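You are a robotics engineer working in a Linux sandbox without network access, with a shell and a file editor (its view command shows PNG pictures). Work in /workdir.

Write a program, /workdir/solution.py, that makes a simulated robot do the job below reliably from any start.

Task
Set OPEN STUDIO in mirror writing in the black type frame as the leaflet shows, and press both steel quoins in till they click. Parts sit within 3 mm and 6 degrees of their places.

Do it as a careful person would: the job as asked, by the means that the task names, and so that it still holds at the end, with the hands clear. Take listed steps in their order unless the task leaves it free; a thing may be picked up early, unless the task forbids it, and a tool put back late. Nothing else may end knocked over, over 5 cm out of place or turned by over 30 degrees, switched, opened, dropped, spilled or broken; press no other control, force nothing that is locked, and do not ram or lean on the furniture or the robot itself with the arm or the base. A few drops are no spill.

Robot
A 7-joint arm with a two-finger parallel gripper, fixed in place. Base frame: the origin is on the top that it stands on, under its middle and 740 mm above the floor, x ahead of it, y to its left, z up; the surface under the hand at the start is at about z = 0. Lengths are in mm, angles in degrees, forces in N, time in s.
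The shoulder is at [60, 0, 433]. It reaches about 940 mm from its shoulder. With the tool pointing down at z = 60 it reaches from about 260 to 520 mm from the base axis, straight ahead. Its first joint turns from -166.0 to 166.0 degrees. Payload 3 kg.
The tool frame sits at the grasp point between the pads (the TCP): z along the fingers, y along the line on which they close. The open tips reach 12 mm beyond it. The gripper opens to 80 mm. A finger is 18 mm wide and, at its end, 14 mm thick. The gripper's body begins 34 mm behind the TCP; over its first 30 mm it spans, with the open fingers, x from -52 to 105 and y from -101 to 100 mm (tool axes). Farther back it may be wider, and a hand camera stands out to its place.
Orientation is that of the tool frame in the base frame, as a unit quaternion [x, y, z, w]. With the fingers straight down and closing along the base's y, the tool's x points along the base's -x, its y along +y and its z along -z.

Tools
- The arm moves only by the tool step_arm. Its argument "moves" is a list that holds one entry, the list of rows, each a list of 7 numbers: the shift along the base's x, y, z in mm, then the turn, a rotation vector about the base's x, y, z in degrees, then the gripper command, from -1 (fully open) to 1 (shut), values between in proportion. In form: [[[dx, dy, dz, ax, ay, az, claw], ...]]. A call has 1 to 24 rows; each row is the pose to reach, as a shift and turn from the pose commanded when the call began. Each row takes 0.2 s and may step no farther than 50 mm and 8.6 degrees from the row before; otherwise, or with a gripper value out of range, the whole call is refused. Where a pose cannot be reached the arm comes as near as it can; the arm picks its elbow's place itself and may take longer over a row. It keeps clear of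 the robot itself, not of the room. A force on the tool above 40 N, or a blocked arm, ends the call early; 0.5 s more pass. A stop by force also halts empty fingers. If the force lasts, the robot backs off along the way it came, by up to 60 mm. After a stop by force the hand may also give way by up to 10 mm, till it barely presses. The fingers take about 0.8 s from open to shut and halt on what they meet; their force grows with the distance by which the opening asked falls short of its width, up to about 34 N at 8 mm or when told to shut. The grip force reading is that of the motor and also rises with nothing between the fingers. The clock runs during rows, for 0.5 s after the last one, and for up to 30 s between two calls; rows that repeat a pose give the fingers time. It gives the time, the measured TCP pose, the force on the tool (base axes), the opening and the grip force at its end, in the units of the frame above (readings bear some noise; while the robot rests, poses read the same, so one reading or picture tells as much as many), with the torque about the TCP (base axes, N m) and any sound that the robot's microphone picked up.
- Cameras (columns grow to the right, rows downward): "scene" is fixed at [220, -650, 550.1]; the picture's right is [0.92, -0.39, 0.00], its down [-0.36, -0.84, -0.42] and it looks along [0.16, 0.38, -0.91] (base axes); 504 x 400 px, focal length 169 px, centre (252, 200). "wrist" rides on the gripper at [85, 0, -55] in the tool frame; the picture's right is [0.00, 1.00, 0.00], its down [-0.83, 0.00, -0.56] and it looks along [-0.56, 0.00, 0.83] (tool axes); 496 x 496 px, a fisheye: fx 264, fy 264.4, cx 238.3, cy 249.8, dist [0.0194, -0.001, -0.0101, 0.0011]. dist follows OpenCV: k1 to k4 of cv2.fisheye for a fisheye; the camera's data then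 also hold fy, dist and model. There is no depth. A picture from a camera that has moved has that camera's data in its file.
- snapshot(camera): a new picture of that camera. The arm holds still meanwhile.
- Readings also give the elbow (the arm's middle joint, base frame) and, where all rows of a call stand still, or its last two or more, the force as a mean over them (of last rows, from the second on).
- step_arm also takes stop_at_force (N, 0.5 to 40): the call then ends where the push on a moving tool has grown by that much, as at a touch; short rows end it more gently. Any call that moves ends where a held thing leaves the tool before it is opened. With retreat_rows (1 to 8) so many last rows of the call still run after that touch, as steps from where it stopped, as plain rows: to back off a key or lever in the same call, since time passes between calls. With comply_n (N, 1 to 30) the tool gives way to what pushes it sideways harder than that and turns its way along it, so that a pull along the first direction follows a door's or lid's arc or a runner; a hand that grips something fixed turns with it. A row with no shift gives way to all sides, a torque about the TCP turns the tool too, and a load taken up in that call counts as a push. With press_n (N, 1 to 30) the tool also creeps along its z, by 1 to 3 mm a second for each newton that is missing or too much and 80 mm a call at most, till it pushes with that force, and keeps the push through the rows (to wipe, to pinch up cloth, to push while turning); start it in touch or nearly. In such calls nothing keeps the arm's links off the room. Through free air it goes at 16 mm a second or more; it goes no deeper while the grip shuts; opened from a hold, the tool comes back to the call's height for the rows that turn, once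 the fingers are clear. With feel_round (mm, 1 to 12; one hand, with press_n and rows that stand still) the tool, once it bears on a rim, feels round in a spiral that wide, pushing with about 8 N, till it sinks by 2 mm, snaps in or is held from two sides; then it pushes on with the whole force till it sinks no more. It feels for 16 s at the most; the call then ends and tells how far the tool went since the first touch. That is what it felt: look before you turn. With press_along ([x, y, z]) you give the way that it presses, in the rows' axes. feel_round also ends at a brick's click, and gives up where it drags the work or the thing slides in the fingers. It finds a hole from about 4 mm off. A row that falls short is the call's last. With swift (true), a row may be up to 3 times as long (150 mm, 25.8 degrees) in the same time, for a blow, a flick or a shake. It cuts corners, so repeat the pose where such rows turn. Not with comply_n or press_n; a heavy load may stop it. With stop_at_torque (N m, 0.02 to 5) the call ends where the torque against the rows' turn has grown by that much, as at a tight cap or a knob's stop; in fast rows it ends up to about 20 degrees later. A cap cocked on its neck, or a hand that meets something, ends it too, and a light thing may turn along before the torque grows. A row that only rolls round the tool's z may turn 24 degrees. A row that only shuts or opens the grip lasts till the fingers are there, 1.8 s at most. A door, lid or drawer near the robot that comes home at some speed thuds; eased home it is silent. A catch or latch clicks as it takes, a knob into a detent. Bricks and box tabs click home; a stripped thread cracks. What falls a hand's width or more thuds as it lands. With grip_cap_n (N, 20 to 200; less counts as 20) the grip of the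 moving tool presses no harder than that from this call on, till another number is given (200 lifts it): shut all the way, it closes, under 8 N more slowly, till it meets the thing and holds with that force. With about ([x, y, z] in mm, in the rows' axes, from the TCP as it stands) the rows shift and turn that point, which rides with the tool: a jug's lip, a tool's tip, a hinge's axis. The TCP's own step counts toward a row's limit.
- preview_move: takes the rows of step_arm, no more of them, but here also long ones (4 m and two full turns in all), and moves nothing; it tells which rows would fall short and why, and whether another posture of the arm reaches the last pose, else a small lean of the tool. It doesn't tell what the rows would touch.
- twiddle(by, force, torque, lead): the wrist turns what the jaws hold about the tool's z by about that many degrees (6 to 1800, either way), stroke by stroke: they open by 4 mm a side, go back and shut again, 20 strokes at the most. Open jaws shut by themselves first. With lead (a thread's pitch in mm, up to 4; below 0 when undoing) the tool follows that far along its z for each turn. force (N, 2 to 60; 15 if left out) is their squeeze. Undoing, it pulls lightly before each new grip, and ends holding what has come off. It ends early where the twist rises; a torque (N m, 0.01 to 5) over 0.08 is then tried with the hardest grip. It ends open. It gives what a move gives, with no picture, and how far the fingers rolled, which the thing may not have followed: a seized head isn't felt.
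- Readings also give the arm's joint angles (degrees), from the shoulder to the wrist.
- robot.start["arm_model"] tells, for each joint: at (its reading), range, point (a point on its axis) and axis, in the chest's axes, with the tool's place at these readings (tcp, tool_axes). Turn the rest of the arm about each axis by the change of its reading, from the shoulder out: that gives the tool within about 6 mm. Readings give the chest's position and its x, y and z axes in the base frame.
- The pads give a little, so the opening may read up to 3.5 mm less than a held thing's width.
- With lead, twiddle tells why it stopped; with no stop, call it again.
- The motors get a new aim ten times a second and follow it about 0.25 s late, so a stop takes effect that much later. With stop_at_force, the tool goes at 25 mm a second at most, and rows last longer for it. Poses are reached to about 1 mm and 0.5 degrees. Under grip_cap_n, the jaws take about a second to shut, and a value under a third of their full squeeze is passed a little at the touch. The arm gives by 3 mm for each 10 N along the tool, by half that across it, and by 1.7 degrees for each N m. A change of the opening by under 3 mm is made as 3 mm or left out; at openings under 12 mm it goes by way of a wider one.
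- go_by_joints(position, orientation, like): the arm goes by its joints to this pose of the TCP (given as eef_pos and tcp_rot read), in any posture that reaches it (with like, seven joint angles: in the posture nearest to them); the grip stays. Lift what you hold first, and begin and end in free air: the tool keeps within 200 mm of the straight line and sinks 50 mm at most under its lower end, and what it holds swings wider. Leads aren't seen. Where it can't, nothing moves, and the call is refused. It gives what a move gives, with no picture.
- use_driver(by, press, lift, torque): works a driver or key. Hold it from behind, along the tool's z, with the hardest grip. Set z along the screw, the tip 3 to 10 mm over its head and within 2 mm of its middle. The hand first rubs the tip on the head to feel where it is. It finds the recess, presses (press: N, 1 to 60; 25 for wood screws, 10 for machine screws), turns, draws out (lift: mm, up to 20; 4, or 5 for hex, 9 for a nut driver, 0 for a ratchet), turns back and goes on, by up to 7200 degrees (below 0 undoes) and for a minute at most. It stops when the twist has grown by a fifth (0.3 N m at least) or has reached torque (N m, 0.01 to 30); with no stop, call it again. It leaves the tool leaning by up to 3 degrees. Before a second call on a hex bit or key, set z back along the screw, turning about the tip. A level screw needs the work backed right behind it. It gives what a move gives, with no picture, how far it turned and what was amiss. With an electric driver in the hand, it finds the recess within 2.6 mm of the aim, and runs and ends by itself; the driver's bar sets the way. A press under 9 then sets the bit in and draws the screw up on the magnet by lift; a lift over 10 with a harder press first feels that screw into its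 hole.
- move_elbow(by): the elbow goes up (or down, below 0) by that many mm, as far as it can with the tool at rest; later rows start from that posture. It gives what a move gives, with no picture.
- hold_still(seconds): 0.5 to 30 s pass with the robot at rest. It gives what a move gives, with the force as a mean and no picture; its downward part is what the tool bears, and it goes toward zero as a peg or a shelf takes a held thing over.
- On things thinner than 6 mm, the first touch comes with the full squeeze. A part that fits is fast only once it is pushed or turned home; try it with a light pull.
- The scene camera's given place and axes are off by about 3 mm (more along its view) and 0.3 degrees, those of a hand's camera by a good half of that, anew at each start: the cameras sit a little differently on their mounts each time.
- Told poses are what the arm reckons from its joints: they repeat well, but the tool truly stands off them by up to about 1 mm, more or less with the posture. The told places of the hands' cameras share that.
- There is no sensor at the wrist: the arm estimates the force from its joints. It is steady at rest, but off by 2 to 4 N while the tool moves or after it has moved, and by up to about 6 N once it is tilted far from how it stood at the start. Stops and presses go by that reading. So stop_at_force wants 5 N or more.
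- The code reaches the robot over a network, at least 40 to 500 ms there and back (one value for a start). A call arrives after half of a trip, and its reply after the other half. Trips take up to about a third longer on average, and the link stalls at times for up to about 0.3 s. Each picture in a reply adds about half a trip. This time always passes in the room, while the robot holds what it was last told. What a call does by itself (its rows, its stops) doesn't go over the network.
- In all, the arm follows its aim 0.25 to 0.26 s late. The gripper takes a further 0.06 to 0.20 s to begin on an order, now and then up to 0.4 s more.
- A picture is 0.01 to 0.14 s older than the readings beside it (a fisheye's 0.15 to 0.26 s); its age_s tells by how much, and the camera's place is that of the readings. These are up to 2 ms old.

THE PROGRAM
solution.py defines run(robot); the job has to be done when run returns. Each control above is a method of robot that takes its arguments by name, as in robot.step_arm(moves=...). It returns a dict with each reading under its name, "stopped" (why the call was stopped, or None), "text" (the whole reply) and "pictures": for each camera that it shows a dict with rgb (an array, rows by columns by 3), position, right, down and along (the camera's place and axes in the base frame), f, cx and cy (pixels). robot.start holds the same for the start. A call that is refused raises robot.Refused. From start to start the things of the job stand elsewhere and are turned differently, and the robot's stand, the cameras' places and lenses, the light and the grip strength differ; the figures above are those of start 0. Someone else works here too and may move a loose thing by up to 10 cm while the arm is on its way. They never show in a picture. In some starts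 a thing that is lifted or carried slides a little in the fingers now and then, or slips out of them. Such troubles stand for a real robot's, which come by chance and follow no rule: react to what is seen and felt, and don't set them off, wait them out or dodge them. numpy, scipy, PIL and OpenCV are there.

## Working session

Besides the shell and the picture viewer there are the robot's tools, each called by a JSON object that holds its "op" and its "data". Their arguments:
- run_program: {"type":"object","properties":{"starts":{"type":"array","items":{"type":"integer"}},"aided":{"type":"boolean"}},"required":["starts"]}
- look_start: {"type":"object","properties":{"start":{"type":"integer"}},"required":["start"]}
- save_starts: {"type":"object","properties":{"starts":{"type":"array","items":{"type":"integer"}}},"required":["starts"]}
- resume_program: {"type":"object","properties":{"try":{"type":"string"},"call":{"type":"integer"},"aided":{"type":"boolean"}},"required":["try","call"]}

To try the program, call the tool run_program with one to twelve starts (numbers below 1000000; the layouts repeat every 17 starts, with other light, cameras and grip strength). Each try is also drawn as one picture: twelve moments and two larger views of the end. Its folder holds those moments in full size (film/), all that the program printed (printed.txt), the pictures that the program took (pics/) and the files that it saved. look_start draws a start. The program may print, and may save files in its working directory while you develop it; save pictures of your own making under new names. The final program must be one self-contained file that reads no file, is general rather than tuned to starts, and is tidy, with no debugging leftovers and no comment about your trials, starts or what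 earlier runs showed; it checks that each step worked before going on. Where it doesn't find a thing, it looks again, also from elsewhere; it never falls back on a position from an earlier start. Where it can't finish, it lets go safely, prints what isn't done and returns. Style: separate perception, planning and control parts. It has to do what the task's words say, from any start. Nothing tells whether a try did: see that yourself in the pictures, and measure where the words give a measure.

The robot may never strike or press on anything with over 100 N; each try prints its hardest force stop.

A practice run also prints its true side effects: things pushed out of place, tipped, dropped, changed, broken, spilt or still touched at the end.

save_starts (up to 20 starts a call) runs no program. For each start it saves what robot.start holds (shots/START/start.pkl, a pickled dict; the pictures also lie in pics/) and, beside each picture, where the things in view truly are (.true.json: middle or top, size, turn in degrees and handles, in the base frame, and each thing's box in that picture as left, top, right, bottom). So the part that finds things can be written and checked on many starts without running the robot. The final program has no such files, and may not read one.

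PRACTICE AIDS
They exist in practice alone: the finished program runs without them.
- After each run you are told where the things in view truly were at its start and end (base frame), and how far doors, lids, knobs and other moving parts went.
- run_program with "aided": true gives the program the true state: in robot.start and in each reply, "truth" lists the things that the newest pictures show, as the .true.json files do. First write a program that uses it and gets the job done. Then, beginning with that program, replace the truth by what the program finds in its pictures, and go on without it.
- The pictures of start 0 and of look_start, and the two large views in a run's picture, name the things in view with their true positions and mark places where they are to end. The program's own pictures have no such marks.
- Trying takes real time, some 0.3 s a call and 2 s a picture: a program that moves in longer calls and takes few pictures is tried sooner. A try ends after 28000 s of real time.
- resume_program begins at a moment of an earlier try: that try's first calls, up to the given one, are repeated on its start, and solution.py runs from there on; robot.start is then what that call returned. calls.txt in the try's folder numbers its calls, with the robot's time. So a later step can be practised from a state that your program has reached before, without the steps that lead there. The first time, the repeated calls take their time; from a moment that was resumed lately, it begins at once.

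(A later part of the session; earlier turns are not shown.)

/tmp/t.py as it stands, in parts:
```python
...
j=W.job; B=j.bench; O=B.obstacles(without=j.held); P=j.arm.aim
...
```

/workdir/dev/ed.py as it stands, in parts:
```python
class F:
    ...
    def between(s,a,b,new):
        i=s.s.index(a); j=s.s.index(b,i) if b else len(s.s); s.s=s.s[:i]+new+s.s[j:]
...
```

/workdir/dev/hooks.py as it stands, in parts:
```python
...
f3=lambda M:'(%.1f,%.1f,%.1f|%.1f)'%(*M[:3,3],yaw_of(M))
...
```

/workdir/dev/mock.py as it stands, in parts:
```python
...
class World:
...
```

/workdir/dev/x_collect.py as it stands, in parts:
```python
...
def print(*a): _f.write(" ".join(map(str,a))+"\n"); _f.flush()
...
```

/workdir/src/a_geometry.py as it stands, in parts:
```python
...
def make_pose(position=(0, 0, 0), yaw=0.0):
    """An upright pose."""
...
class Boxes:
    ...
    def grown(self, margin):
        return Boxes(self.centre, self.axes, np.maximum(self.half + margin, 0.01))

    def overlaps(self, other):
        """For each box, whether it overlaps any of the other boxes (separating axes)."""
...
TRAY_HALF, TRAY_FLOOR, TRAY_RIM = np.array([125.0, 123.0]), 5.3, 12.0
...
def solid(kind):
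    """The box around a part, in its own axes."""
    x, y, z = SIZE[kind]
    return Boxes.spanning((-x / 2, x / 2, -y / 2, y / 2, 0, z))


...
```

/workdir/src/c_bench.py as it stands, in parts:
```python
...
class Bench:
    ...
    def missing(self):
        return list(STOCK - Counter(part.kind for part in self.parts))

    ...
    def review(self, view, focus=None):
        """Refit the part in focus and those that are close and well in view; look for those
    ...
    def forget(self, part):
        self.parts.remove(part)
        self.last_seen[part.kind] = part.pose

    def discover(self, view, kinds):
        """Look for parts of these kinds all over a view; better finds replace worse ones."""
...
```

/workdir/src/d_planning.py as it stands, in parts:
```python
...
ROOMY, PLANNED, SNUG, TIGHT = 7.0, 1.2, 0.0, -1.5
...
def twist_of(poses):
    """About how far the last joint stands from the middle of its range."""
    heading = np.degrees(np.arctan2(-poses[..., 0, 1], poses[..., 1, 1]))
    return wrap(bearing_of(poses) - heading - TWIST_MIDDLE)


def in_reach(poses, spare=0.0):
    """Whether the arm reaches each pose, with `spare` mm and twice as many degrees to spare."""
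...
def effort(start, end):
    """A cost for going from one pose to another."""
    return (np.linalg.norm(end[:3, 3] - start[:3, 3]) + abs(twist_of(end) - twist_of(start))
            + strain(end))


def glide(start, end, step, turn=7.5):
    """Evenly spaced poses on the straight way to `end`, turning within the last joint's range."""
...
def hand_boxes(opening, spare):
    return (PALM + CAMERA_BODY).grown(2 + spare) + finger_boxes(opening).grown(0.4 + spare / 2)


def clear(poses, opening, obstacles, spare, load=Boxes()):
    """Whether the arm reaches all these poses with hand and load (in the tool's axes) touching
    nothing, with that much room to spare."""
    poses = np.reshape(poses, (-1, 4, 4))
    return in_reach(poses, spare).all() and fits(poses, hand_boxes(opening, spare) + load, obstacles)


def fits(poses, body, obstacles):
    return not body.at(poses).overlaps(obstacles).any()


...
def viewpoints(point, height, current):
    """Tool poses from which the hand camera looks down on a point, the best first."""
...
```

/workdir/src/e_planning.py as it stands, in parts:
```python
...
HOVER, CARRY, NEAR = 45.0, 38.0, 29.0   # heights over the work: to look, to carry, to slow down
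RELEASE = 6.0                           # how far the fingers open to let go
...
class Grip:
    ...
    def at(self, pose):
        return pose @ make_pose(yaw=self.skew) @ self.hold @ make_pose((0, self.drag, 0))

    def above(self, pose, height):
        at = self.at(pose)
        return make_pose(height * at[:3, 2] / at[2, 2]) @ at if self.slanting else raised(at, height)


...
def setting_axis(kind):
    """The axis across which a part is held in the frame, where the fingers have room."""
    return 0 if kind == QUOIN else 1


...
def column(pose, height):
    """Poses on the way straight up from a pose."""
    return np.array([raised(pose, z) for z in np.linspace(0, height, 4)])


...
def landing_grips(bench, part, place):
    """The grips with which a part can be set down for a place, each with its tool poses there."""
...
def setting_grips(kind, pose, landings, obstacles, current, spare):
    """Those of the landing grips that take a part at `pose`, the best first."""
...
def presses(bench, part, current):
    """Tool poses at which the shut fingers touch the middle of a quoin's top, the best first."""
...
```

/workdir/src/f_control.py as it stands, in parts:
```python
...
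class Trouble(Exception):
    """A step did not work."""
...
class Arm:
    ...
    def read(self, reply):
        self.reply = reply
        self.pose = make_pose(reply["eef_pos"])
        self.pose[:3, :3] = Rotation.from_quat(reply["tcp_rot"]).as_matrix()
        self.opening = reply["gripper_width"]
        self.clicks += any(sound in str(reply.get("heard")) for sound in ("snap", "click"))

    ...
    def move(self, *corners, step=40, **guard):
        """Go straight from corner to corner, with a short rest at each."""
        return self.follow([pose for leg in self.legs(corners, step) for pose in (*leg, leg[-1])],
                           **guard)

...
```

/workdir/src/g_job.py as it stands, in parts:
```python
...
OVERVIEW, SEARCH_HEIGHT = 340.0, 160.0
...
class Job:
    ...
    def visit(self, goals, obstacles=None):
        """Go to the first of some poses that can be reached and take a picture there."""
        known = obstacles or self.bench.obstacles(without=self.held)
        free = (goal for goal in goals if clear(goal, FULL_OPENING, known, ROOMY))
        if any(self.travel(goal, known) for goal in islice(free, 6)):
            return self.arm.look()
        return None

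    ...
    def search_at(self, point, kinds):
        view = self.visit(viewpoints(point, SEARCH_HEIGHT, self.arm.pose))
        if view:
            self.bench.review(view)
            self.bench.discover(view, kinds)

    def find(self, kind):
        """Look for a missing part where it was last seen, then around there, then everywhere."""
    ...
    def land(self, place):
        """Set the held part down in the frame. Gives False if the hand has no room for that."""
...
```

```bash
cd /workdir && cat dev/mock.py dev/mk.sh dev/hooks.py dev/sum.py dev/build.py; cat /tmp/t.py
```

```text
# offline kinematic mock: python3 dev/mock.py FIRST LAST [wild] ; V=1 for a trace
exec(open('/workdir/dev/p1.py').read().split("if __name__")[0])
import os,traceback
V=os.environ.get('V'); LENS=dict(f=264,fy=264.4,cx=238.3,cy=249.8,dist=[0.0194,-0.001,-0.0101,0.0011],model='fisheye',rgb=np.zeros((496,496,3),np.uint8))
CAM=np.eye(4); CAM[:3,:3]=np.column_stack([(0,1,0),unit(np.array([-.83,0,-.56])),unit(np.array([-.56,0,.83]))]); CAM[:3,3]=CAMERA_OFFSET
def say(*a):
    if V: print(W.calls,*a)
def free_spot(B,p,r,rng,turn=180):
    for _ in range(200):
        d=rng.uniform(20,r); a=rng.uniform(0,6.3); xy=p.pose[:2,3]+d*np.array([np.cos(a),np.sin(a)])
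        q=make_pose((*xy,B.floor((*xy,0))),yaw_of(p.pose)+rng.uniform(-turn,turn)); b=solid(p.kind).at(raised(q,.5))
        if (not b.grown((6,6,0)).overlaps(B.obstacles(without=p)).any() and not b.grown((25,25,80)).overlaps(B.furniture()).any() and not B.in_frame(q[:3,3])
            and np.hypot(*(xy-(60,0)))<800): return q
class World:
    class Refused(Exception): pass
    def __init__(s,seed,wild):
        s.rng=rng=np.random.default_rng(seed); s.B=B=layout(seed%17); s.calls=0; s.events=[]; s.held=None; s.w=80.; s.locked=set()
        B.leaflet=B.leaflet@make_pose((rng.uniform(-5,5),rng.uniform(-2,4),0))
        if wild:
            for _ in range(300):
                f=make_pose(apply(between(B.trays),(rng.uniform(-45,45),rng.uniform(-70,50),0)),rng.uniform(0,360)); b=FRAME_BODY.at(raised(f,.5))
                if not b.grown((6,6,0)).overlaps(TRAY_BODY.at(B.trays)+B.bodies()+B.furniture()).any(): B.frame=f; break
            for p in rng.choice([p for p in B.parts if p.kind in TYPE],2,replace=False):
                q=free_spot(B,p,100,rng); p.pose=p.pose if q is None else q
        c=between(B.trays)[:2,3]; s.pose=tool_pose((*c,200),bearing_of(tool_pose((*c,200)))+45); s.aim=s.pose
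        s.bias=rng.normal(0,.7,3)*(1,1,.3); s.mover=rng.integers(0,25); s.slip=rng.random()<.4
        s.start=s.reply(None)
    def reply(s,stopped,**k): return dict(stopped=stopped,eef_pos=s.pose[:3,3].copy(),tcp_rot=Rotation.from_matrix(s.pose[:3,:3]).as_quat(),gripper_width=s.w,elbow=SHOULDER,**{'joint angles':np.zeros(7)},**k)
    def preview_move(s,moves): s.calls+=1; return {}
    def move_elbow(s,by): return s.reply(None)
    def snapshot(s,camera):
        s.calls+=1; c=s.pose@CAM
        return {'pictures':{'wrist':dict(LENS,position=c[:3,3],right=c[:3,0],down=c[:3,1],along=c[:3,2])}}
    def settle(s,p):
        p.pose=make_pose((*p.pose[:2,3],s.B.floor(p.pose[:3,3])),yaw_of(p.pose))
    def claw(s,w):
        B=s.B
        if s.held and w>s.w+1: s.settle(s.held); s.held=None
        if not s.held and w<s.w:
            gap=Boxes.spanning((-9,9,-s.w/2,s.w/2,-6,12)).at(s.pose)
            hit=[p for p in B.parts if gap.overlaps(p.body()).any()]
            if len(hit)>1: s.events.append('two in grip')
            if hit:
                p=hit[0]; y=s.pose[:3,1]; ax=int(abs(y@p.pose[:3,1])>abs(y@p.pose[:3,0])); a=p.pose[:3,ax]*np.sign(p.pose[:3,ax]@y)
                if w<SIZE[p.kind][ax]:
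                    p.pose=p.pose@make_pose(yaw=np.degrees(np.arcsin(np.cross(a,y)[2]))); p.pose[:3,3]+=y*(y@(s.pose[:3,3]-p.pose[:3,3]))
                    s.held=p; s.rel=inverse(s.pose)@p.pose; s.w=SIZE[p.kind][ax]-.4; say('grasp',p.kind,f3(p.pose),'ax',ax,'lean %.0f'%np.degrees(np.arccos(min(1,-s.pose[2,2]))),'z %.0f'%s.pose[2,3],'twist %.0f'%twist_of(s.pose))
        if not s.held: s.w=w
    def step_arm(s,moves,stop_at_force=None):
        s.calls+=1; B=s.B; rng=s.rng; R=np.array(moves[0]); assert len(R)<=24
        d=np.diff(np.vstack([np.zeros(7),R]),axis=0); assert np.linalg.norm(d[:,:3],axis=1).max()<=50,'step'
        rr=Rotation.from_rotvec(np.vstack([np.zeros(3),R[:,3:6]]),degrees=True); assert np.degrees((rr[1:]*rr[:-1].inv()).magnitude()).max()<=8.6,'turn'
        s.claw(40*(1-R[0,6])); P=[]; last=s.pose; stick=rng.uniform(-.6,.6,3)*(abs(R[-1,:3]).max()>.01)
        for r in R:
            g=np.eye(4); g[:3,:3]=turned(r[3:6])[:3,:3]@s.aim[:3,:3]; g[:3,3]=s.aim[:3,3]+r[:3]
            n=int(np.linalg.norm(g[:3,3]-last[:3,3])/(.4 if stop_at_force or abs(d[:,:3]).max()<4 else 6))+1
            for t in np.arange(1,n+1)/n:
                q=g.copy(); q[:3,3]=last[:3,3]*(1-t)+g[:3,3]*t; P.append(q)
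            last=g
        P=np.array(P); way=P[-1,:3,3]-s.pose[:3,3]; level=abs(way[2])<.5*np.hypot(*way[:2])
        if not s.held and np.linalg.norm(way)>100:
            s.mover-=1
            if s.mover==0:
                p=min((p for p in B.parts),key=lambda p:distance(p.pose,P[-1])); q=None if B.in_frame(p.pose[:3,3]) else free_spot(B,p,100,rng,40)
                if q is not None: p.pose=q; say('MOVED',p.kind)
        if s.held and s.slip and np.linalg.norm(way)>30 and way[2]>-5 and rng.random()<.04:
            s.rel=inverse(s.pose)@raised(s.pose@s.rel,-rng.uniform(3,9)); say('SLIDE')
        pushed=None
        if s.w<1 and level and stop_at_force:
            c=[p for p in B.parts if finger_boxes(0).at(P).overlaps(p.body()).any()]; pushed=min(c,key=lambda p:abs((inverse(B.frame)@p.pose)[0,3]-(inverse(B.frame)@s.pose)[0,3]),default=None)
        body=(PALM+CAMERA_BODY+finger_boxes(s.w)).grown(-.5)
        if s.held: body=body+solid(s.held.kind).grown((-.7,-.7,-.2)).at(s.rel)
        O=STAND+BACKGROUND.at(B.leaflet)+TABLE+TRAY_BODY.at(B.trays)+FRAME_BODY.at(B.frame)+sum((p.body() for p in B.parts if p is not s.held and p is not pushed),Boxes())
        H=body.at(P).overlaps(O).reshape(len(P),-1); H&=~body.at(s.pose).overlaps(O); hit=H.any(1); stopped=None; extra={}
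        end=P[-1]
        if hit.any() and abs(R[:,:6]).max()>.01:
            i=np.argmax(hit); k=np.argmax(H[i]); q=min((p for p in B.parts),key=lambda p:distance(p.pose,s.pose))
            if q.kind==QUOIN and s.w<1 and way[2]<-15 and distance(q.pose,s.pose)<5:
                if rng.random()<.8 and q not in s.locked: s.locked.add(q); extra['heard']='snap'
            elif not stop_at_force and k<len(body.half)-bool(s.held): s.events.append('hit %d@%d'%(k,s.calls))
            elif not stop_at_force and level: s.events.append('load hit@%d'%s.calls); say('LOADHIT',f3(s.pose),f3(P[i]),f3(P[-1]),f3(P[i]@s.rel),np.nonzero(O.overlaps(body.at(P[i]))))
            elif k<5: s.events.append('palm touch@%d'%s.calls)
            if stop_at_force or way[2]<0: stopped='force'; end=P[i-1] if i else s.pose; say('stop',k)
        if pushed:
            F=inverse(B.frame); home=min((pl for pl in lay_out() if pl.kind==pushed.kind),key=lambda pl:abs(pl.home[0,3]-(F@pushed.pose)[0,3]))
            for _ in range(300):
                if not finger_boxes(0).at(end).overlaps(pushed.body()).any() or (F@pushed.pose)[1,3]>=home.home[1,3]: break
                q=F@pushed.pose; pushed.pose=B.frame@make_pose((q[0,3],q[1,3]+.25,BED),180*round(yaw_of(q)/180))
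        if pushed: say('pushed',pushed.kind,f3(inverse(B.frame)@pushed.pose),'tool',f3(inverse(B.frame)@end),stopped)
        s.aim=end; s.pose=make_pose(0*stick if stopped else stick*(1,1,.5))@end
        if s.held: s.held.pose=s.pose@s.rel
        return s.reply(stopped,**extra)
def noisy(pose,k=1.):
    r=W.rng; return make_pose(W.pose[:3,:3]@W.bias*(1,1,0)*.6)@pose@make_pose((*r.normal(0,.3*k,2),0),r.normal(0,.3*k))
def _judge(b,view,kind,guess,hiders,span):
    for p in W.B.parts:
        e=inverse(guess)@p.pose; per=180 if kind in REVERSIBLE else 360
        if p.kind==kind and p is not W.held and (abs(e[:2,3])<np.array(span[:2])+2).all() and abs(wrap(yaw_of(e),per))<12 and abs(e[2,3])<4:
            q=noisy(guess@make_pose((*e[:2,3],0),wrap(yaw_of(e),per)),(.3 if kind in SPACERS else 1)*(4 if W.rng.random()<.01 else 1)); return Part(kind,q,.85),Fit(q,.9,.9,1)
    return Part(kind,guess,0.),Fit(guess,.2,.2,1)
Bench.judge=_judge
def guess_parts(view,kinds,hiders):
    for p in W.B.parts:
        if p.kind in kinds and distance(p.pose,view.pose)<min(1.4*view.eye[2],230)-30:
            t=p.pose[:3,3]+(0,0,min(SIZE[p.kind][2],21.5))
            if view.shows(t[None],hiders)[0]: yield p.kind,make_pose(view.eye+(t-view.eye)*(25-view.eye[2])/(t[2]-view.eye[2]),yaw_of(p.pose))
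def fit_held(view,kind,guess,closing):
    t=W.held.pose; t=t@make_pose(yaw=180) if abs(wrap(yaw_of(t)-yaw_of(guess)))>90 else t
    return Fit(make_pose(W.pose[:3,:3]@W.bias*(1,1,0)*.4)@noisy(t,.4),.9,.9,1)
def _track(b,view): b.move_frame(noisy(W.B.frame,.5)); return True
Bench.track_frame=_track
def _survey(j):
    B=W.B; j.bench=Bench(B.trays,noisy(B.leaflet,.5)@make_pose((0,W.rng.normal(0,.7),0)),noisy(B.frame)); j.bench.parts=[Part(p.kind,noisy(p.pose,1.5),.8) for p in B.parts]; W.job=j
Job.survey=_survey
_ti=Trouble.__init__
def _tinit(t,*a): _ti(t,*a); W.troubles.append(a[0]); say('TROUBLE',*a)
Trouble.__init__=_tinit
if V:
    for n in ('put_aside','push_home','press_in','land','find'):
        def mk(n,f):
            def g(j,*a):
                r=f(j,*a); say(n,[getattr(x,'kind',x) for x in a][:1],r); return r
            return g
        setattr(Job,n,mk(n,getattr(Job,n)))
STEPS_PER_PLACE=12
if __name__=='__main__':
  import io,contextlib
  for seed in range(int(sys.argv[1]),int(sys.argv[2])+1):
    W=World(seed,len(sys.argv)>3); W.troubles=[]; t0=time.time(); out=io.StringIO()
    try:
        with contextlib.redirect_stdout(sys.stdout if V else out): run(W)
    except Exception: out.write('CRASH '+traceback.format_exc()[-500:])
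    bad=[pl.kind for pl in lay_out() if not any(p.kind==pl.kind and np.hypot(*misplacement(W.B,p,pl)[0][:2])<3.2 for p in W.B.parts)]
    o=out.getvalue().strip().split('\nNot done')[0]
    print(seed,'L%d'%(seed%17),'%.0fs'%(time.time()-t0),W.calls,'OK' if o.startswith('OPEN') and not bad else 'FAIL '+o[:600]+str(bad[:2]),*W.events[:4],*['%s x%d;'%(k.replace('the ','').replace(' part',''),n) for k,n in Counter(W.troubles).most_common(3) if n>1 or 'had been' not in k],flush=True)
    if os.environ.get('D') and W.job.open_places():
        j=W.job; B=j.bench; pl=j.open_places()[0]; p=part_for(B,pl,j.places); F=inverse(B.frame)
        print('place',pl.kind,f3(pl.home),'part',f3(p.pose),f3(F@p.pose),'frame',f3(B.frame),'setbacks',usable_setbacks(B,p,pl),'landing grips',len(landing_grips(B,p,pl)))
        print([q.kind[:2]+f3(F@q.pose) for q in B.parts if B.in_frame(q.pose[:3,3])])
        O=B.obstacles(without=p)
        for g in [g for g in grips(p.kind,True) if not g.drag and g.opening-g.width>10 and g.hold[2,2]<-.99]:
            for sb in pl.setbacks[::2]:
                t=B.frame@pl.home@make_pose((0,-sb,pl.drops[0]))@g.hold; h=hand_boxes(g.width+RELEASE,0).at(column(t,CARRY))
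                print(' z%.0f sb%d tw%.0f'%(g.hold[2,3],sb,twist_of(t)),in_reach(t),sorted(set(np.nonzero(h.overlaps(O))[0]%11)),np.nonzero(O.overlaps(h))[0],end=';')
        print()
#!/bin/bash
# mk.sh first last [wild]: both cores, print only the noteworthy
export OMP_NUM_THREADS=1; m=$(( ($1+$2)/2 ))
timeout 560 python3 /workdir/dev/mock.py $1 $m $3 > /tmp/m1.txt 2>&1 &
timeout 560 python3 /workdir/dev/mock.py $((m+1)) $2 $3 > /tmp/m2.txt 2>&1; wait
cat /tmp/m1.txt /tmp/m2.txt > /tmp/m.txt; grep -v " OK$" /tmp/m.txt | cut -c1-260; echo "$(grep -c ' OK' /tmp/m.txt) ok of $(grep -c '^[0-9]* L' /tmp/m.txt)"
import pickle,time,traceback,sys
np.set_printoptions(suppress=True,linewidth=250,precision=2)
_f=open("dev.txt","w"); LOG=[]; JOB=[None]; NCALL=[0]
def note(*a): _f.write(" ".join(map(str,a))+"\n"); _f.flush()
f3=lambda M:'(%.1f,%.1f,%.1f|%.1f)'%(*M[:3,3],yaw_of(M))
f6=lambda M:'(%.1f,%.1f,%.1f|%.1f,%.1f,%.1f)'%(*M[:3,3],*rotvec_of(M))
v3=lambda p:'%.1f,%.1f,%.1f'%tuple(p)
KNOWN=('stopped','text','clock','eef_pos','tcp_rot','wrist_force','wrist_torque','gripper_width','grasp_force','joint angles','elbow','truth','pictures','chest position','chest axes',"joints allow a turn about the tool's z of",'mean force','stops so far')
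class Spy:
    def __init__(s,r): s._r=r; s.start=r.start; s.Refused=r.Refused
    def __getattr__(s,n):
        def call(**k):
            r=getattr(s._r,n)(**k); NCALL[0]+=1; j=JOB[0]
            if n=='snapshot':
                b=j.bench
                LOG.append(dict(n=NCALL[0],tag=sys._getframe(2).f_code.co_name+'/'+sys._getframe(3).f_code.co_name,pic=r['pictures'][k['camera']],pose=j.arm.pose,w=j.arm.opening,truth=r.get('truth'),mount=j.arm.mount,gain=j.arm.gain,
                    held=j.held and (j.held.kind,j.hold,j.grip.closing),grip=j.held and vars(j.grip),places=[(p.pushed,p.locked) for p in j.places],
                    bench=b and dict(trays=b.trays,leaflet=b.leaflet,frame=b.frame,parts=[(p.kind,p.pose,p.quality) for p in b.parts])))
                note(NCALL[0],' snap',len(LOG)-1,LOG[-1]['tag'])
            elif n=='preview_move':
                if r.get('would fall short'): note(NCALL[0],' PREVIEW',r['text'][:100].replace('\n',' '))
            else:
                p=np.array(r['eef_pos']); F=np.array(r['wrist_force']); w=''
                if j.bench is not None:
                    q=apply(inverse(j.bench.frame),p)
                    if np.hypot(*q[:2])<130: p=q; F=j.bench.frame[:3,:3].T@F; w='F'
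                fr=sys._getframe(1)
                while not isinstance(fr.f_locals.get('self'),Job) and fr.f_back: fr=fr.f_back
                extra={a:b for a,b in r.items() if a not in KNOWN and not a.startswith('stopped in') and n!='move_elbow'}
                st=(r['stopped'] or '').replace("the force on the tool changed by as much as was asked; the commanded pose now lies on the row's line, as far along as the tool got",'GUARD')
                note(NCALL[0],' %.0fs'%r['clock'],fr.f_code.co_name if n=='step_arm' else n,w+v3(p),'f',v3(F),'w',r['gripper_width'],st and 'STOP '+st,extra and 'EXTRA '+str(extra) or '',np.round(r['joint angles']).astype(int).tolist() if fr.f_code.co_name=='travel' else '')
            return r
        return call
def _wrap(obj,name,show):
    old=obj[name] if isinstance(obj,dict) else getattr(obj,name)
    def new(*a,**k):
        r=old(*a,**k); show(r,*a,**k); return r
    obj.__setitem__(name,new) if isinstance(obj,dict) else setattr(obj,name,new)
def _held(r,v,kind,g,c):
    e=inverse(g)@r.pose; note('   SLID' if np.linalg.norm(e[:3,3])>2 or np.linalg.norm(rotvec_of(e))>2.5 or r.agreeing<.6 else '   held',kind,f6(e),'%.2f'%r.agreeing)
_wrap(globals(),'fit_held',_held)
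_wrap(globals(),'calibrate_mount',lambda r,v,f:note('   mount',r[0],f3(r[1]),'%.2f'%r[2],len(v)))
_wrap(globals(),'find_leaflet',lambda r,*a:note('   leaflet',f3(r.pose),'%.2f'%r.support))
_wrap(globals(),'find_frame',lambda r,*a:note('   frame',f3(r.pose),'%.2f'%r.support))
_wrap(Bench,'discover',lambda r,b,v,k:note('   discover missing',b.missing()))
_wrap(Bench,'forget',lambda r,b,p:note('   FORGET',p.kind,f3(p.pose)))
_wrap(Trouble,'__init__',lambda r,t,*a:note('TROUBLE',*a))
_mf=Bench.move_frame
def _move_frame(b,pose):
    e=inverse(b.frame)@pose
    if np.hypot(*e[:2,3])>1.2 or abs(yaw_of(e))>.5: note('   FRAMEMOVED',f3(e))
    _mf(b,pose)
Bench.move_frame=_move_frame
_rv=Bench.review
def _review(b,v,*a):
    old={p:p.pose for p in b.parts}; r=_rv(b,v,*a)
    note('   review',' '.join(p.kind[:2]+('F'+f3(inverse(b.frame)@p.pose) if b.in_frame(p.pose[:3,3]) else f3(inverse(old[p])@p.pose)) for p in r if distance(p.pose,JOB[0].arm.pose)<45 or distance(p.pose,old[p])>2)); return r
Bench.review=_review
_adv=Job.advance
def _advance(j,place):
    if place.steps==1: note('== place',j.places.index(place),place.kind,f3(place.home))
    _adv(j,place)
Job.advance=_advance
_ap=Job.approach
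def _approach(j,part,o):
    g=_ap(j,part,o)
    if g: note('   grip',part.kind,'lean %.0f drag %d skew %d axis %d h %.0f'%(np.degrees(np.arccos(min(1,-g.hold[2,2]))),g.drag,g.skew,g.closing,g.hold[2,3]))
    return g
Job.approach=_approach
_init=Job.__init__
def _jinit(j,robot):
    JOB[0]=j; _init(j,Spy(robot))
    if 'ST' in globals():
        b=ST['bench']; a=j.arm; a.mount=ST['mount']; a.gain=ST.get('gain',np.array([.96,.99,1.05]))
        j.bench=Bench(b['trays'],b['leaflet'],b['frame']); j.bench.parts=[Part(*p) for p in b['parts']]
        a.claw=1.0 if ST['held'] or ST['w']<1 else 1-ST['w']/40; j.survey=lambda:None
        for p,(n,k) in zip(j.places,ST.get('places',[(1,False)]*11)): p.pushed,p.locked=n,k
        if ST['held']:
            kind,j.hold,c=ST['held']; j.held=min((p for p in j.bench.parts if p.kind==kind),key=lambda p:distance(p.pose,a.pose))
            j.grip=Grip(**ST['grip']) if ST.get('grip') else grips(kind,True)[0]
Job.__init__=_jinit
_run=run
def run(robot):
    try: _run(robot)
    except Exception: note('CRASH',traceback.format_exc())
    finally:
        j=JOB[0]
        if j.bench: note('END',*['%s%s'%(p.kind[:2],f3(inverse(j.bench.frame)@p.pose)) for p in j.bench.parts])
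        pickle.dump(LOG,open('log.pkl','wb'))
# compact summary of runs: sum.py runs/NNN_*
exec(open('/workdir/dev/lib.py').read())
import re,os
for r in sys.argv[1:]:
    T=open(r+'/dev.txt').read().splitlines(); pr=open(r+'/printed.txt').read().strip().replace('\n',' | ')[:150]
    clock=[m.group(1) for l in T if (m:=re.match(r'\d+  (\d+)s',l))]
    print('##',r[5:],'L%d'%(int(r.split('start')[1])%17),clock[-1]+'s',pr)
    ev=[]; call=''; place=''
    for l in T:
        if l[:1].isdigit(): call=l.split()[0]
        if l.startswith('== place'): place=l.split()[3]
        if re.search('TROUBLE|SLID|CRASH|FORGET|FRAMEMOVED',l): ev.append((call,re.sub(r'\s+',' ',l.strip())[:80]))
        elif 'STOP' in l and 'press_in' not in l and ('GUARD' not in l or ' lower ' not in l): ev.append((call,l.split()[2]+' '+l.split('STOP')[1][:90].replace(' stopped in row','')))
        elif 'heard' in l: ev.append((call,l.split()[2]+' '+l.split('EXTRA')[1][:40]+l.split('STOP')[-1].split('EXTRA')[0][15:70].replace('the force on the tool passed its','')[:18]))
    seen=Counter(); out=[]
    for c,e in ev:
        k=re.sub(r'[-\d.]+','',e); seen[k]+=1
        if seen[k]<=2: out.append(c+':'+e)
    print('   '+'; '.join(out[:16]), '(+%d more)'%(len(ev)-min(16,len(out))) if len(ev)>min(16,len(out)) else '')
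    if os.path.exists(r+'/log.pkl'):
        L=pickle.load(open(r+'/log.pkl','rb')); tr=[l['truth'] for l in L if l['truth'] and any(t['name']=='type frame' for t in l['truth'])]
        if tr:
            f=[t for t in tr[-1] if t['name']=='type frame'][0]; f0=[t for t in tr[0] if t['name']=='type frame'][0]
            B=Bench([],None,make_pose((*f['centre'][:2],0),f['yaw'])); P=tparts(tr[-1]); errs=[]
            for pl in lay_out():
                c=[misplacement(B,p,pl) for p in P if p.kind==pl.kind]
                c=min(c,key=lambda e:np.hypot(*e[0][:2]),default=None)
                errs.append((pl.kind[:2],np.hypot(*c[0][:2]),abs(c[1])) if c else (pl.kind[:2],999,0))
            print('   worst',[(k,round(float(d),1),round(float(a))) for k,d,a in sorted(errs,key=lambda e:-e[1]-e[2]/2)[:3]],'frame moved %.0f'%np.hypot(*(np.array(f['centre'])-f0['centre'])[:2]))
import sys,glob
src=''.join(open(f).read() for f in sorted(glob.glob('/workdir/src/*.py')))
for t in sys.argv[1:]: src+='\n\n'+open(t).read()
open('/workdir/solution.py','w').write(src)
compile(src,'solution.py','exec'); print(len(src.splitlines()),'lines')
import sys; sys.argv=['x','112','112','wild']
s=open('/workdir/dev/mock.py').read().replace("    try:\n        with contextlib","    Job.withdraw=lambda j:None; STEPS_PER_PLACE=1\n    try:\n        with contextlib")
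exec(s)
j=W.job; B=j.bench; O=B.obstacles(without=j.held); P=j.arm.aim
print(f3(P),twist_of(P),in_reach(P),j.arm.opening,j.grip.drag)
load=load_boxes(j.held.kind,j.hold)
for sp in (-2.5,0,7): h=(hand_boxes(j.arm.opening,sp)+load).at(P); print(sp,np.nonzero(h.overlaps(O)),np.nonzero(O.overlaps(h)))
print(j.held.pose@j.hold)
pl=j.places[0]
for pose in islice(resting_poses(B,j.held,j.hold,j.grip.width,pl,P),8):
    g=raised(pose@j.hold,CARRY); print(f3(pose),f3(g),twist_of(g),next(routes(P,g,j.arm.opening,load,O),None) is not None)
print(len(landing_grips(B,j.held,pl)), f3(B.leaflet))
print(j.hold, j.grip.width)
pose=B.trays[1]@make_pose((-60,-90,TRAY_FLOOR),0)
room = Boxes(solid('leaf').centre + (0, 0, 1), np.eye(3), solid('leaf').half + (10, 10, 0))
print([f3(t) for t in B.trays],fits(pose,room,O),clear(column(pose @ j.hold, CARRY), 28, O, PLANNED))
```

```bash
cd /workdir && cat >> /tmp/t.py <<'EOF'
n1=n2=n3=0
spots = range(-90, 91, 30)
for tray, x, y, yaw in product(B.trays, spots, spots, range(0, 360, 30)):
    pose=tray @ make_pose((x, y, TRAY_FLOOR), yaw)
    a=fits(pose,room,O); n1+=a
    if a: n2+=clear(column(pose @ j.hold, CARRY), j.grip.width+RELEASE, O, PLANNED)
print(n1,n2)
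EOF
OMP_NUM_THREADS=1 V=1 python3 /tmp/t.py 2>&1 | cut -c1-220 | tail -30; sed -n 1,40p dev/p1.py | cut -c1-220
```

```text
7 grasp leaf (279.1,315.0,5.3|-1.0) ax 0 lean 0 z 21 twist 11
8 TROUBLE there is no room to put the leaf part down
8 land ['leaf'] False
8 TROUBLE there is no room to put the leaf part down
8 TROUBLE the leaf part could not be set: there is no room to put the leaf part down
Stopped: the leaf part could not be set: there is no room to put the leaf part down.
Not done: leaf, O, P, E, N, leaf, narrow spacer, S, T, U, D, I, O, wide spacer, quoin, quoin
112 L10 1s 8 FAIL ['leaf', 'O'] there is no room to put leaf down x2; leaf could not be set: there is no room to put leaf down x1;
(278.7,316.8,58.8|-91.0) 11.429669048984664 True 22.1 0
-2.5 (array([], dtype=int64),) (array([], dtype=int64),)
0 (array([], dtype=int64),) (array([], dtype=int64),)
7 (array([], dtype=int64),) (array([], dtype=int64),)
[[ -0.02  -1.     0.   278.66]
 [ -1.     0.02   0.   316.8 ]
 [  0.     0.    -1.    20.78]
 [  0.     0.     0.     1.  ]]
380 (428.3,467.5,0.0|-0.1)
[[-0.   -1.    0.   -0.  ]
 [-1.    0.    0.   -0.03]
 [ 0.    0.   -1.   15.48]
 [ 0.    0.    0.    1.  ]] 22.5
['(195.0,315.0,0.0|0.0)', '(731.0,317.0,0.0|0.0)'] False False
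58 0
exec(open('/workdir/dev/lib.py').read())
def layout(s):
    T=[]
    for c in('scene','wrist'):
        for t in json.load(open(f'/workdir/shots/{s}/pics/000_{c}.true.json'))['things']:
            if not any(u['name']==t['name'] and u['centre']==t['centre'] for u in T): T.append(t)
    P=tparts(T); g=lambda k:[p for p in P if p.kind==k][0]
    q=g(QUOIN); P.append(Part(QUOIN,q.pose@make_pose((90,0,0))))
    n=g('N').pose; t1=make_pose((*n[:2,3],0),yaw_of(n)+5)@make_pose((-5,-80,0)); t2=raised(g(NARROW).pose,-5.3)@make_pose((26,22,0))
    F=[t for t in T if t['name']=='type frame'][0]
    mid=between([t1,t2]); mid=make_pose(mid[:3,3],round(yaw_of(mid)/45)*45)
    B=Bench([t1,t2],mid@make_pose((-30,148,0)),make_pose((*F['centre'][:2],0),F['yaw'])); B.parts=P
    return B
if __name__=='__main__':
  for s in range(17):
    B=layout(s); cur=tool_pose((*B.frame[:2,3],90)); out=[]; t0=time.time(); done=[]
    for place in lay_out():
        part=min((p for p in B.parts if p.kind==place.kind and p not in done),key=lambda p:distance(p.pose,B.trays[0]))
        g=next(setting_grips(B,part,part.pose,place,cur),None); note=''
        if g is None:
            f=next(fetching_grips(B,part),None)
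            if f is None: note='NOFETCH'
            else:
                r=next(resting_poses(B,part,f.hold,f.width,place,f.at(part.pose)),None)
                note='fetch(l%.0f,d%d,s%d,a%d)'%(np.degrees(np.arccos(-f.hold[2,2])),f.drag,f.skew,f.closing)
                if r is None: note+='NOREST'
                else: part.pose=r; g=next(setting_grips(B,part,part.pose,place,cur),None)
        if g:
            if g.drag: note+='d%d'%g.drag
            if g.hold[2,2]>-.99: note+='L%.0f'%np.degrees(np.arccos(-g.hold[2,2]))
            if g.hold[2,3]>21 and place.kind not in (WIDE,QUOIN): note+='h%d'%(g.hold[2,3]-12)
            sb=[round(-(inverse(B.frame@place.home)@x[-1]@inverse(h))[1,3]) for x,h in ((find_landing(B,part,place,h),h) for h in holds_at_place(part.kind,g.hold)) if x][0]
            if sb>19 and place.kind!=NARROW: note+='sb%d'%sb
            part.pose=B.frame@place.home@make_pose((0,-sb,0))
            if place.kind!=QUOIN and not pushes(B,part,place,cur): note+='NOPUSH'
        part.pose=B.frame@place.home; done.append(part)
        if note: out.append(place.kind[:6]+':'+note)
    print(s,round(time.time()-t0,1),*out)
```

```bash
cd /workdir && cat >> /tmp/t.py <<'EOF'
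print([p.kind[:2]+f3(p.pose) for p in B.parts], f3(B.frame))
for tray, x, y, yaw in product(B.trays, spots, spots, range(0, 180, 30)):
    pose=tray @ make_pose((x, y, TRAY_FLOOR), yaw)
    if fits(pose,room,O):
        c=column(pose @ j.hold, CARRY); h=hand_boxes(28.5,PLANNED).at(c)
        print(f3(pose),in_reach(c,PLANNED).all(),sorted(set(np.nonzero(h.overlaps(O))[0]%11)),np.nonzero(O.overlaps(h))[0],end='; ')
EOF
OMP_NUM_THREADS=1 python3 /tmp/t.py 2>&1 | cut -c1-2200 | tail -2
```

```text
['le(278.7,316.8,5.3|-1.0)', 'O(199.0,315.3,5.3|-1.1)', 'P(228.3,229.8,5.3|170.0)', 'E(282.9,357.3,5.3|-107.3)', 'N(199.3,394.7,5.3|-5.4)', 'le(639.6,230.4,5.3|-0.0)', 'S(279.1,235.7,5.3|3.9)', 'T(119.2,315.6,5.3|-4.5)', 'U(699.6,230.4,5.3|0.9)', 'D(118.3,394.9,5.3|0.3)', 'I(236.3,280.9,5.3|-74.0)', 'O(785.0,247.7,5.3|176.6)', 'na(704.8,295.5,5.3|-0.8)', 'wi(704.6,345.7,5.3|0.3)', 'qu(648.9,399.7,5.3|-0.7)', 'qu(738.4,400.0,5.3|0.5)'] (462.1,345.7,0.0|94.3)
(105.0,225.0,5.3|90.0) True [np.int64(0), np.int64(1), np.int64(2), np.int64(4), np.int64(8), np.int64(9), np.int64(10)] [ 0  3 11]; (105.0,255.0,5.3|0.0) True [np.int64(1), np.int64(3), np.int64(4)] [0]; (105.0,255.0,5.3|90.0) True [np.int64(0), np.int64(1), np.int64(10)] [0]; (135.0,225.0,5.3|90.0) True [np.int64(0), np.int64(1), np.int64(2), np.int64(4), np.int64(8), np.int64(9), np.int64(10)] [ 0  3 11]; (135.0,255.0,5.3|0.0) True [np.int64(1), np.int64(3), np.int64(4)] [0]; (135.0,255.0,5.3|30.0) True [np.int64(0), np.int64(1), np.int64(3), np.int64(4)] [0]; (135.0,255.0,5.3|60.0) True [np.int64(0), np.int64(1), np.int64(10)] [0]; (135.0,255.0,5.3|90.0) True [np.int64(0), np.int64(1), np.int64(10)] [0]; (135.0,255.0,5.3|120.0) True [np.int64(0), np.int64(1), np.int64(2), np.int64(10)] [0]; (135.0,255.0,5.3|150.0) True [np.int64(1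), np.int64(2)] [0]; (165.0,225.0,5.3|90.0) True [np.int64(0), np.int64(1), np.int64(2), np.int64(8)] [ 0 11]; (165.0,255.0,5.3|0.0) True [np.int64(1), np.int64(3), np.int64(4)] [0]; (165.0,255.0,5.3|30.0) True [np.int64(0), np.int64(1)] [0]; (165.0,255.0,5.3|60.0) True [np.int64(0), np.int64(1), np.int64(10)] [0]; (165.0,255.0,5.3|90.0) True [np.int64(0), np.int64(1)] [0]; (165.0,255.0,5.3|120.0) True [np.int64(1), np.int64(2)] [0]; (165.0,255.0,5.3|150.0) True [np.int64(1), np.int64(2)] [0]; (255.0,315.0,5.3|90.0) True [np.int64(8), np.int64(9)] [36]; (255.0,405.0,5.3|90.0) True [np.int64(0), np.int64(5), np.int64(9)] [ 4 12 29]; (285.0,315.0,5.3|90.0) True [np.int64(5), np.int64(6)] [29]; (285.0,405.0,5.3|90.0) True [np.int64(0), np.int64(5), np.int64(9)] [ 4 12 29]; (791.0,377.0,5.3|60.0) False [np.int64(8)] [39]; (821.0,317.0,5.3|0.0) False [] []; (821.0,317.0,5.3|90.0) False [] []; (821.0,347.0,5.3|0.0) False [] []; (821.0,347.0,5.3|90.0) False [] []; (821.0,377.0,5.3|0.0) False [] []; (821.0,377.0,5.3|90.0) False [] []; (821.0,407.0,5.3|90.0) False [np.int64(0), np.int64(5)] [ 6 17]; 
```

```bash
cd /workdir && cp -r src src_bak3 && cat > /tmp/e.py <<'EOF'
exec(open('/workdir/dev/ed.py').read())
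with F('src/e_planning.py') as f:
    f('''    return (part.kind == place.kind and abs(x + place.play / 2) < 3 and abs(y) < slack
            and abs(z) < 3 and abs(turn) < 4)''','''    return (part.kind == place.kind and abs(x + place.play / 2) < 3 and -slack < y < 4
            and abs(z) < 3 and abs(turn) < 4)''')
    f('''and -max(place.setbacks) - 6 < y < 2 and''','''and -max(place.setbacks) - 6 < y < 4 and''')
    f.between('def resting_poses(','def presses(','''def free_spots(bench, kind, obstacles, step, margin):
    """Poses on the trays, `step` apart, at which a part has a margin all round."""
    spots = range(-90, 91, step)
    poses = np.array([tray @ make_pose((x, y, TRAY_FLOOR), yaw)
                      for tray, x, y, yaw in product(bench.trays, spots, spots, range(0, 360, 30))])
    room = solid(kind).at(make_pose((0, 0, 1))).grown((margin, margin, 0))
    return poses[~room.at(poses).overlaps(obstacles)]


def resting_poses(bench, part, hold, width, place, current):
    """Free poses on the trays to put a held part down at, the nearest first. With a place, first
    come those from which it can well be set there."""
    obstacles = bench.obstacles(without=part)
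    landings = [option for option in landing_grips(bench, part, place)
                if not option[0].drag] if place else []
    demands = [(30, 10, ROOMY), (30, 10, 2 * PLANNED), (15, 5, 2 * PLANNED)] if landings else []
    for step, margin, spare in demands + [(30, 10, None), (15, 3, None)]:
        spots = free_spots(bench, part.kind, obstacles, step, margin)
        for pose in sorted(spots, key=lambda pose: effort(current, pose @ hold)):
            if clear(column(pose @ hold, CARRY), width + RELEASE, obstacles, PLANNED) and (
                    spare is None
                    or any(setting_grips(part.kind, pose, landings, obstacles, current, spare))):
                yield pose


''')
with F('src/c_bench.py') as f:
    f('''            if found.quality < 0.35:
''','''            if found.quality < 0.35 and (part is not focus or fit.support < 0.8):
''')
with F('src/g_job.py') as f:
    f.between('    def search_at(','    def find(','''    def search_at(self, point, kinds, focus=None):
        """Look down on a point for parts of some kinds. Gives the known parts seen there."""
        view = self.visit(viewpoints(point, SEARCH_HEIGHT, self.arm.pose))
        if not view:
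            return []
        confirmed = self.bench.review(view, focus)
        self.bench.discover(view, kinds)
        return confirmed

    def look_again(self, part):
        """Look at a part from elsewhere, and forget it if it does not show there."""
        bench = self.bench
        if part in bench.parts:
            confirmed = self.search_at(part.pose[:3, 3], bench.missing(), part)
            if part in bench.parts and part not in confirmed:
                bench.forget(part)

''')
    f('''        if part not in bench.review(view, part) and part in bench.parts:
            self.search_at(part.pose[:3, 3], bench.missing())
''','''        if part not in bench.review(view, part):
            self.look_again(part)
''')
    f('''                if part in bench.parts:
                    self.search_at(before[:3, 3], bench.missing())
                raise''','''                self.look_again(part)
                raise''')
    f('''            arm.move(grip.above(part.pose, HOVER), step=10)
            raise Trouble(f"the grip on the {part.kind} part failed")''','''            arm.move(grip.above(part.pose, HOVER), step=10)
            self.bench.forget(part)
            raise Trouble(f"the grip on the {part.kind} part failed")''')
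    f('''            elif not self.land(place):
''','''            elif self.grip.closing != setting_axis(place.kind) or not self.land(place):
''')
    f('''                raise Trouble(f"the {part.kind} part cannot be reached")''','''                self.look_again(part)
                raise Trouble(f"the {part.kind} part cannot be reached")''')
EOF
python3 /tmp/e.py && cat dev/ed.py && python3 dev/build.py && OMP_NUM_THREADS=1 python3 dev/mock.py 112 112 wild && bash dev/mk.sh 200 233
```

```text
class F:
    def __init__(s,p): s.p='/workdir/'+p; s.s=open(s.p).read()
    def __enter__(s): return s
    def __call__(s,a,b):
        assert s.s.count(a)>=1,(s.p,a); s.s=s.s.replace(a,b)
    def between(s,a,b,new):
        i=s.s.index(a); j=s.s.index(b,i) if b else len(s.s); s.s=s.s[:i]+new+s.s[j:]
    def __exit__(s,t,*a):
        if t is None: open(s.p,'w').write(s.s)
1792 lines
112 L10 5s 463 OK
202 L15 13s 34 FAIL Stopped: no leaf part was found.['leaf', 'O'] leaf cannot be reached x2; no leaf was found x1;
207 L3 13s 34 FAIL Stopped: no leaf part was found.['leaf', 'O'] leaf cannot be reached x2; no leaf was found x1;
215 L11 14s 34 FAIL Stopped: no leaf part was found.['leaf', 'O'] leaf cannot be reached x2; no leaf was found x1;
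219 L15 13s 34 FAIL Stopped: no leaf part was found.['leaf', 'O'] leaf cannot be reached x2; no leaf was found x1;
224 L3 13s 34 FAIL Stopped: no leaf part was found.['leaf', 'O'] leaf cannot be reached x2; no leaf was found x1;
232 L11 14s 34 FAIL Stopped: no leaf part was found.['leaf', 'O'] leaf cannot be reached x2; no leaf was found x1;
28 ok of 34
```

```bash
cd /workdir && OMP_NUM_THREADS=1 V=1 python3 dev/mock.py 202 202 | head -20 | cut -c1-200; diff src_bak2/d_planning.py src/d_planning.py | head -60; cat > /tmp/t.py <<'EOF'
import sys; sys.argv=['x','202','201']
exec(open('/workdir/dev/mock.py').read())
for seed in (202,207,215,3,15,11):
    W=World(seed,False); P=W.pose; O=W.B.obstacles()
    print(seed,f3(P),twist_of(P),in_reach(P),in_reach(P,-10),[np.nonzero(O.overlaps(hand_boxes(80,sp).at(P)))[0] for sp in (-2.5,0,7)])
EOF
python3 /tmp/t.py
```

```text
16 TROUBLE the leaf part cannot be reached
32 TROUBLE the leaf part cannot be reached
33 TROUBLE no leaf part was found
Stopped: no leaf part was found.
Not done: leaf, O, P, E, N, leaf, narrow spacer, S, T, U, D, I, O, wide spacer, quoin, quoin
202 L15 13s 34 FAIL ['leaf', 'O'] leaf cannot be reached x2; no leaf was found x1;
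9a10,11
> # Room to spare: a plan has some, so that it outlasts a closer look; a guarded move needs less.
> ROOMY, PLANNED, SNUG, TIGHT = 7.0, 1.2, 0.0, -1.5
33c35,36
< def in_reach(poses):
---
> def in_reach(poses, spare=0.0):
>     """Whether the arm reaches each pose, with `spare` mm and twice as many degrees to spare."""
38c41,42
<     return (span > ARM_SPAN[0]) & (span < ARM_SPAN[1]) & (abs(twist_of(poses)) < TWIST_RANGE)
---
>     return ((span > ARM_SPAN[0] + spare) & (span < ARM_SPAN[1] - spare)
>             & (abs(twist_of(poses)) < TWIST_RANGE - 2 * spare))
67,69c71,73
< def hand_boxes(opening, margin, finger_margin=None):
<     fingers = finger_boxes(opening).grown(margin if finger_margin is None else finger_margin)
<     return (PALM + CAMERA_BODY).grown(margin) + fingers
---
> @cache
> def hand_boxes(opening, spare):
>     return (PALM + CAMERA_BODY).grown(2 + spare) + finger_boxes(opening).grown(0.4 + spare / 2)
72,73c76,78
< def clear(poses, body, obstacles):
<     """Whether the arm reaches all these poses with `body` (in the tool's axes) touching nothing."""
---
> def clear(poses, opening, obstacles, spare, load=Boxes()):
>     """Whether the arm reaches all these poses with hand and load (in the tool's axes) touching
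>     nothing, with that much room to spare."""
75c80,84
<     return in_reach(poses).all() and not body.at(poses).overlaps(obstacles).any()
---
>     return in_reach(poses, spare).all() and fits(poses, hand_boxes(opening, spare) + load, obstacles)
> 
> 
> def fits(poses, body, obstacles):
>     return not body.at(poses).overlaps(obstacles).any()
81c90
<     close, wide = hand_boxes(opening, 1.5, 0) + load, hand_boxes(opening, 8, 4) + load.grown(3)
---
>     close, wide = hand_boxes(opening, TIGHT - 1) + load, hand_boxes(opening, ROOMY) + load.grown(3)
84c93,94
<         return clear(glide(a, b, 10, 5), body, obstacles)
---
>         poses = glide(a, b, 10, 5)
>         return in_reach(poses, -10).all() and fits(poses, body, obstacles)
94c104,105
<                           if clear(step, wide, obstacles) and free(pose, step, close)]
---
>                           if in_reach(step) and fits(step, wide, obstacles)
>                           and free(pose, step, close)]
202 (316.0,-63.0,200.0|-148.8) 0.0 False False [array([], dtype=int64), array([], dtype=int64), array([], dtype=int64)]
207 (317.6,-63.8,200.0|-148.9) 0.0 False False [array([], dtype=int64), array([], dtype=int64), array([], dtype=int64)]
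215 (267.9,179.1,200.0|-94.3) 0.0 False False [array([], dtype=int64), array([], dtype=int64), array([], dtype=int64)]
3 (317.6,-63.8,200.0|-148.9) 0.0 False False [array([], dtype=int64), array([], dtype=int64), array([], dtype=int64)]
15 (316.0,-63.0,200.0|-148.8) 0.0 False False [array([], dtype=int64), array([], dtype=int64), array([], dtype=int64)]
11 (267.9,179.1,200.0|-94.3) 0.0 False False [array([], dtype=int64), array([], dtype=int64), array([], dtype=int64)]
```

```bash
cd /workdir && cat > /tmp/e.py <<'EOF'
exec(open('/workdir/dev/ed.py').read())
with F('src/d_planning.py') as f:
    f('''
    def free(a, b, body):
        poses = glide(a, b, 10, 5)
        return in_reach(poses, -10).all() and''','''    slack = next((slack for slack in (10, 25, 50) if in_reach(start, 5 - slack)), 100)

    def free(a, b, body):
        poses = glide(a, b, 10, 5)
        return in_reach(poses, -slack).all() and''')
EOF
python3 /tmp/e.py && python3 dev/build.py && bash dev/mk.sh 200 233; python3 dev/build.py dev/hooks.py; grep -n "review\|search_at" dev/hooks.py | cut -c1-150
```

```text
1793 lines
215 L11 7s 487 OK leaf met something in frame x1;
34 ok of 34
1884 lines
20:            elif n=='preview_move':
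54:_rv=Bench.review
55:def _review(b,v,*a):
57:    note('   review',' '.join(p.kind[:2]+('F'+f3(inverse(b.frame)@p.pose) if b.in_frame(p.pose[:3,3]) else f3(inverse(old[p])@p.pose)) for p in r i
58:Bench.review=_review
```

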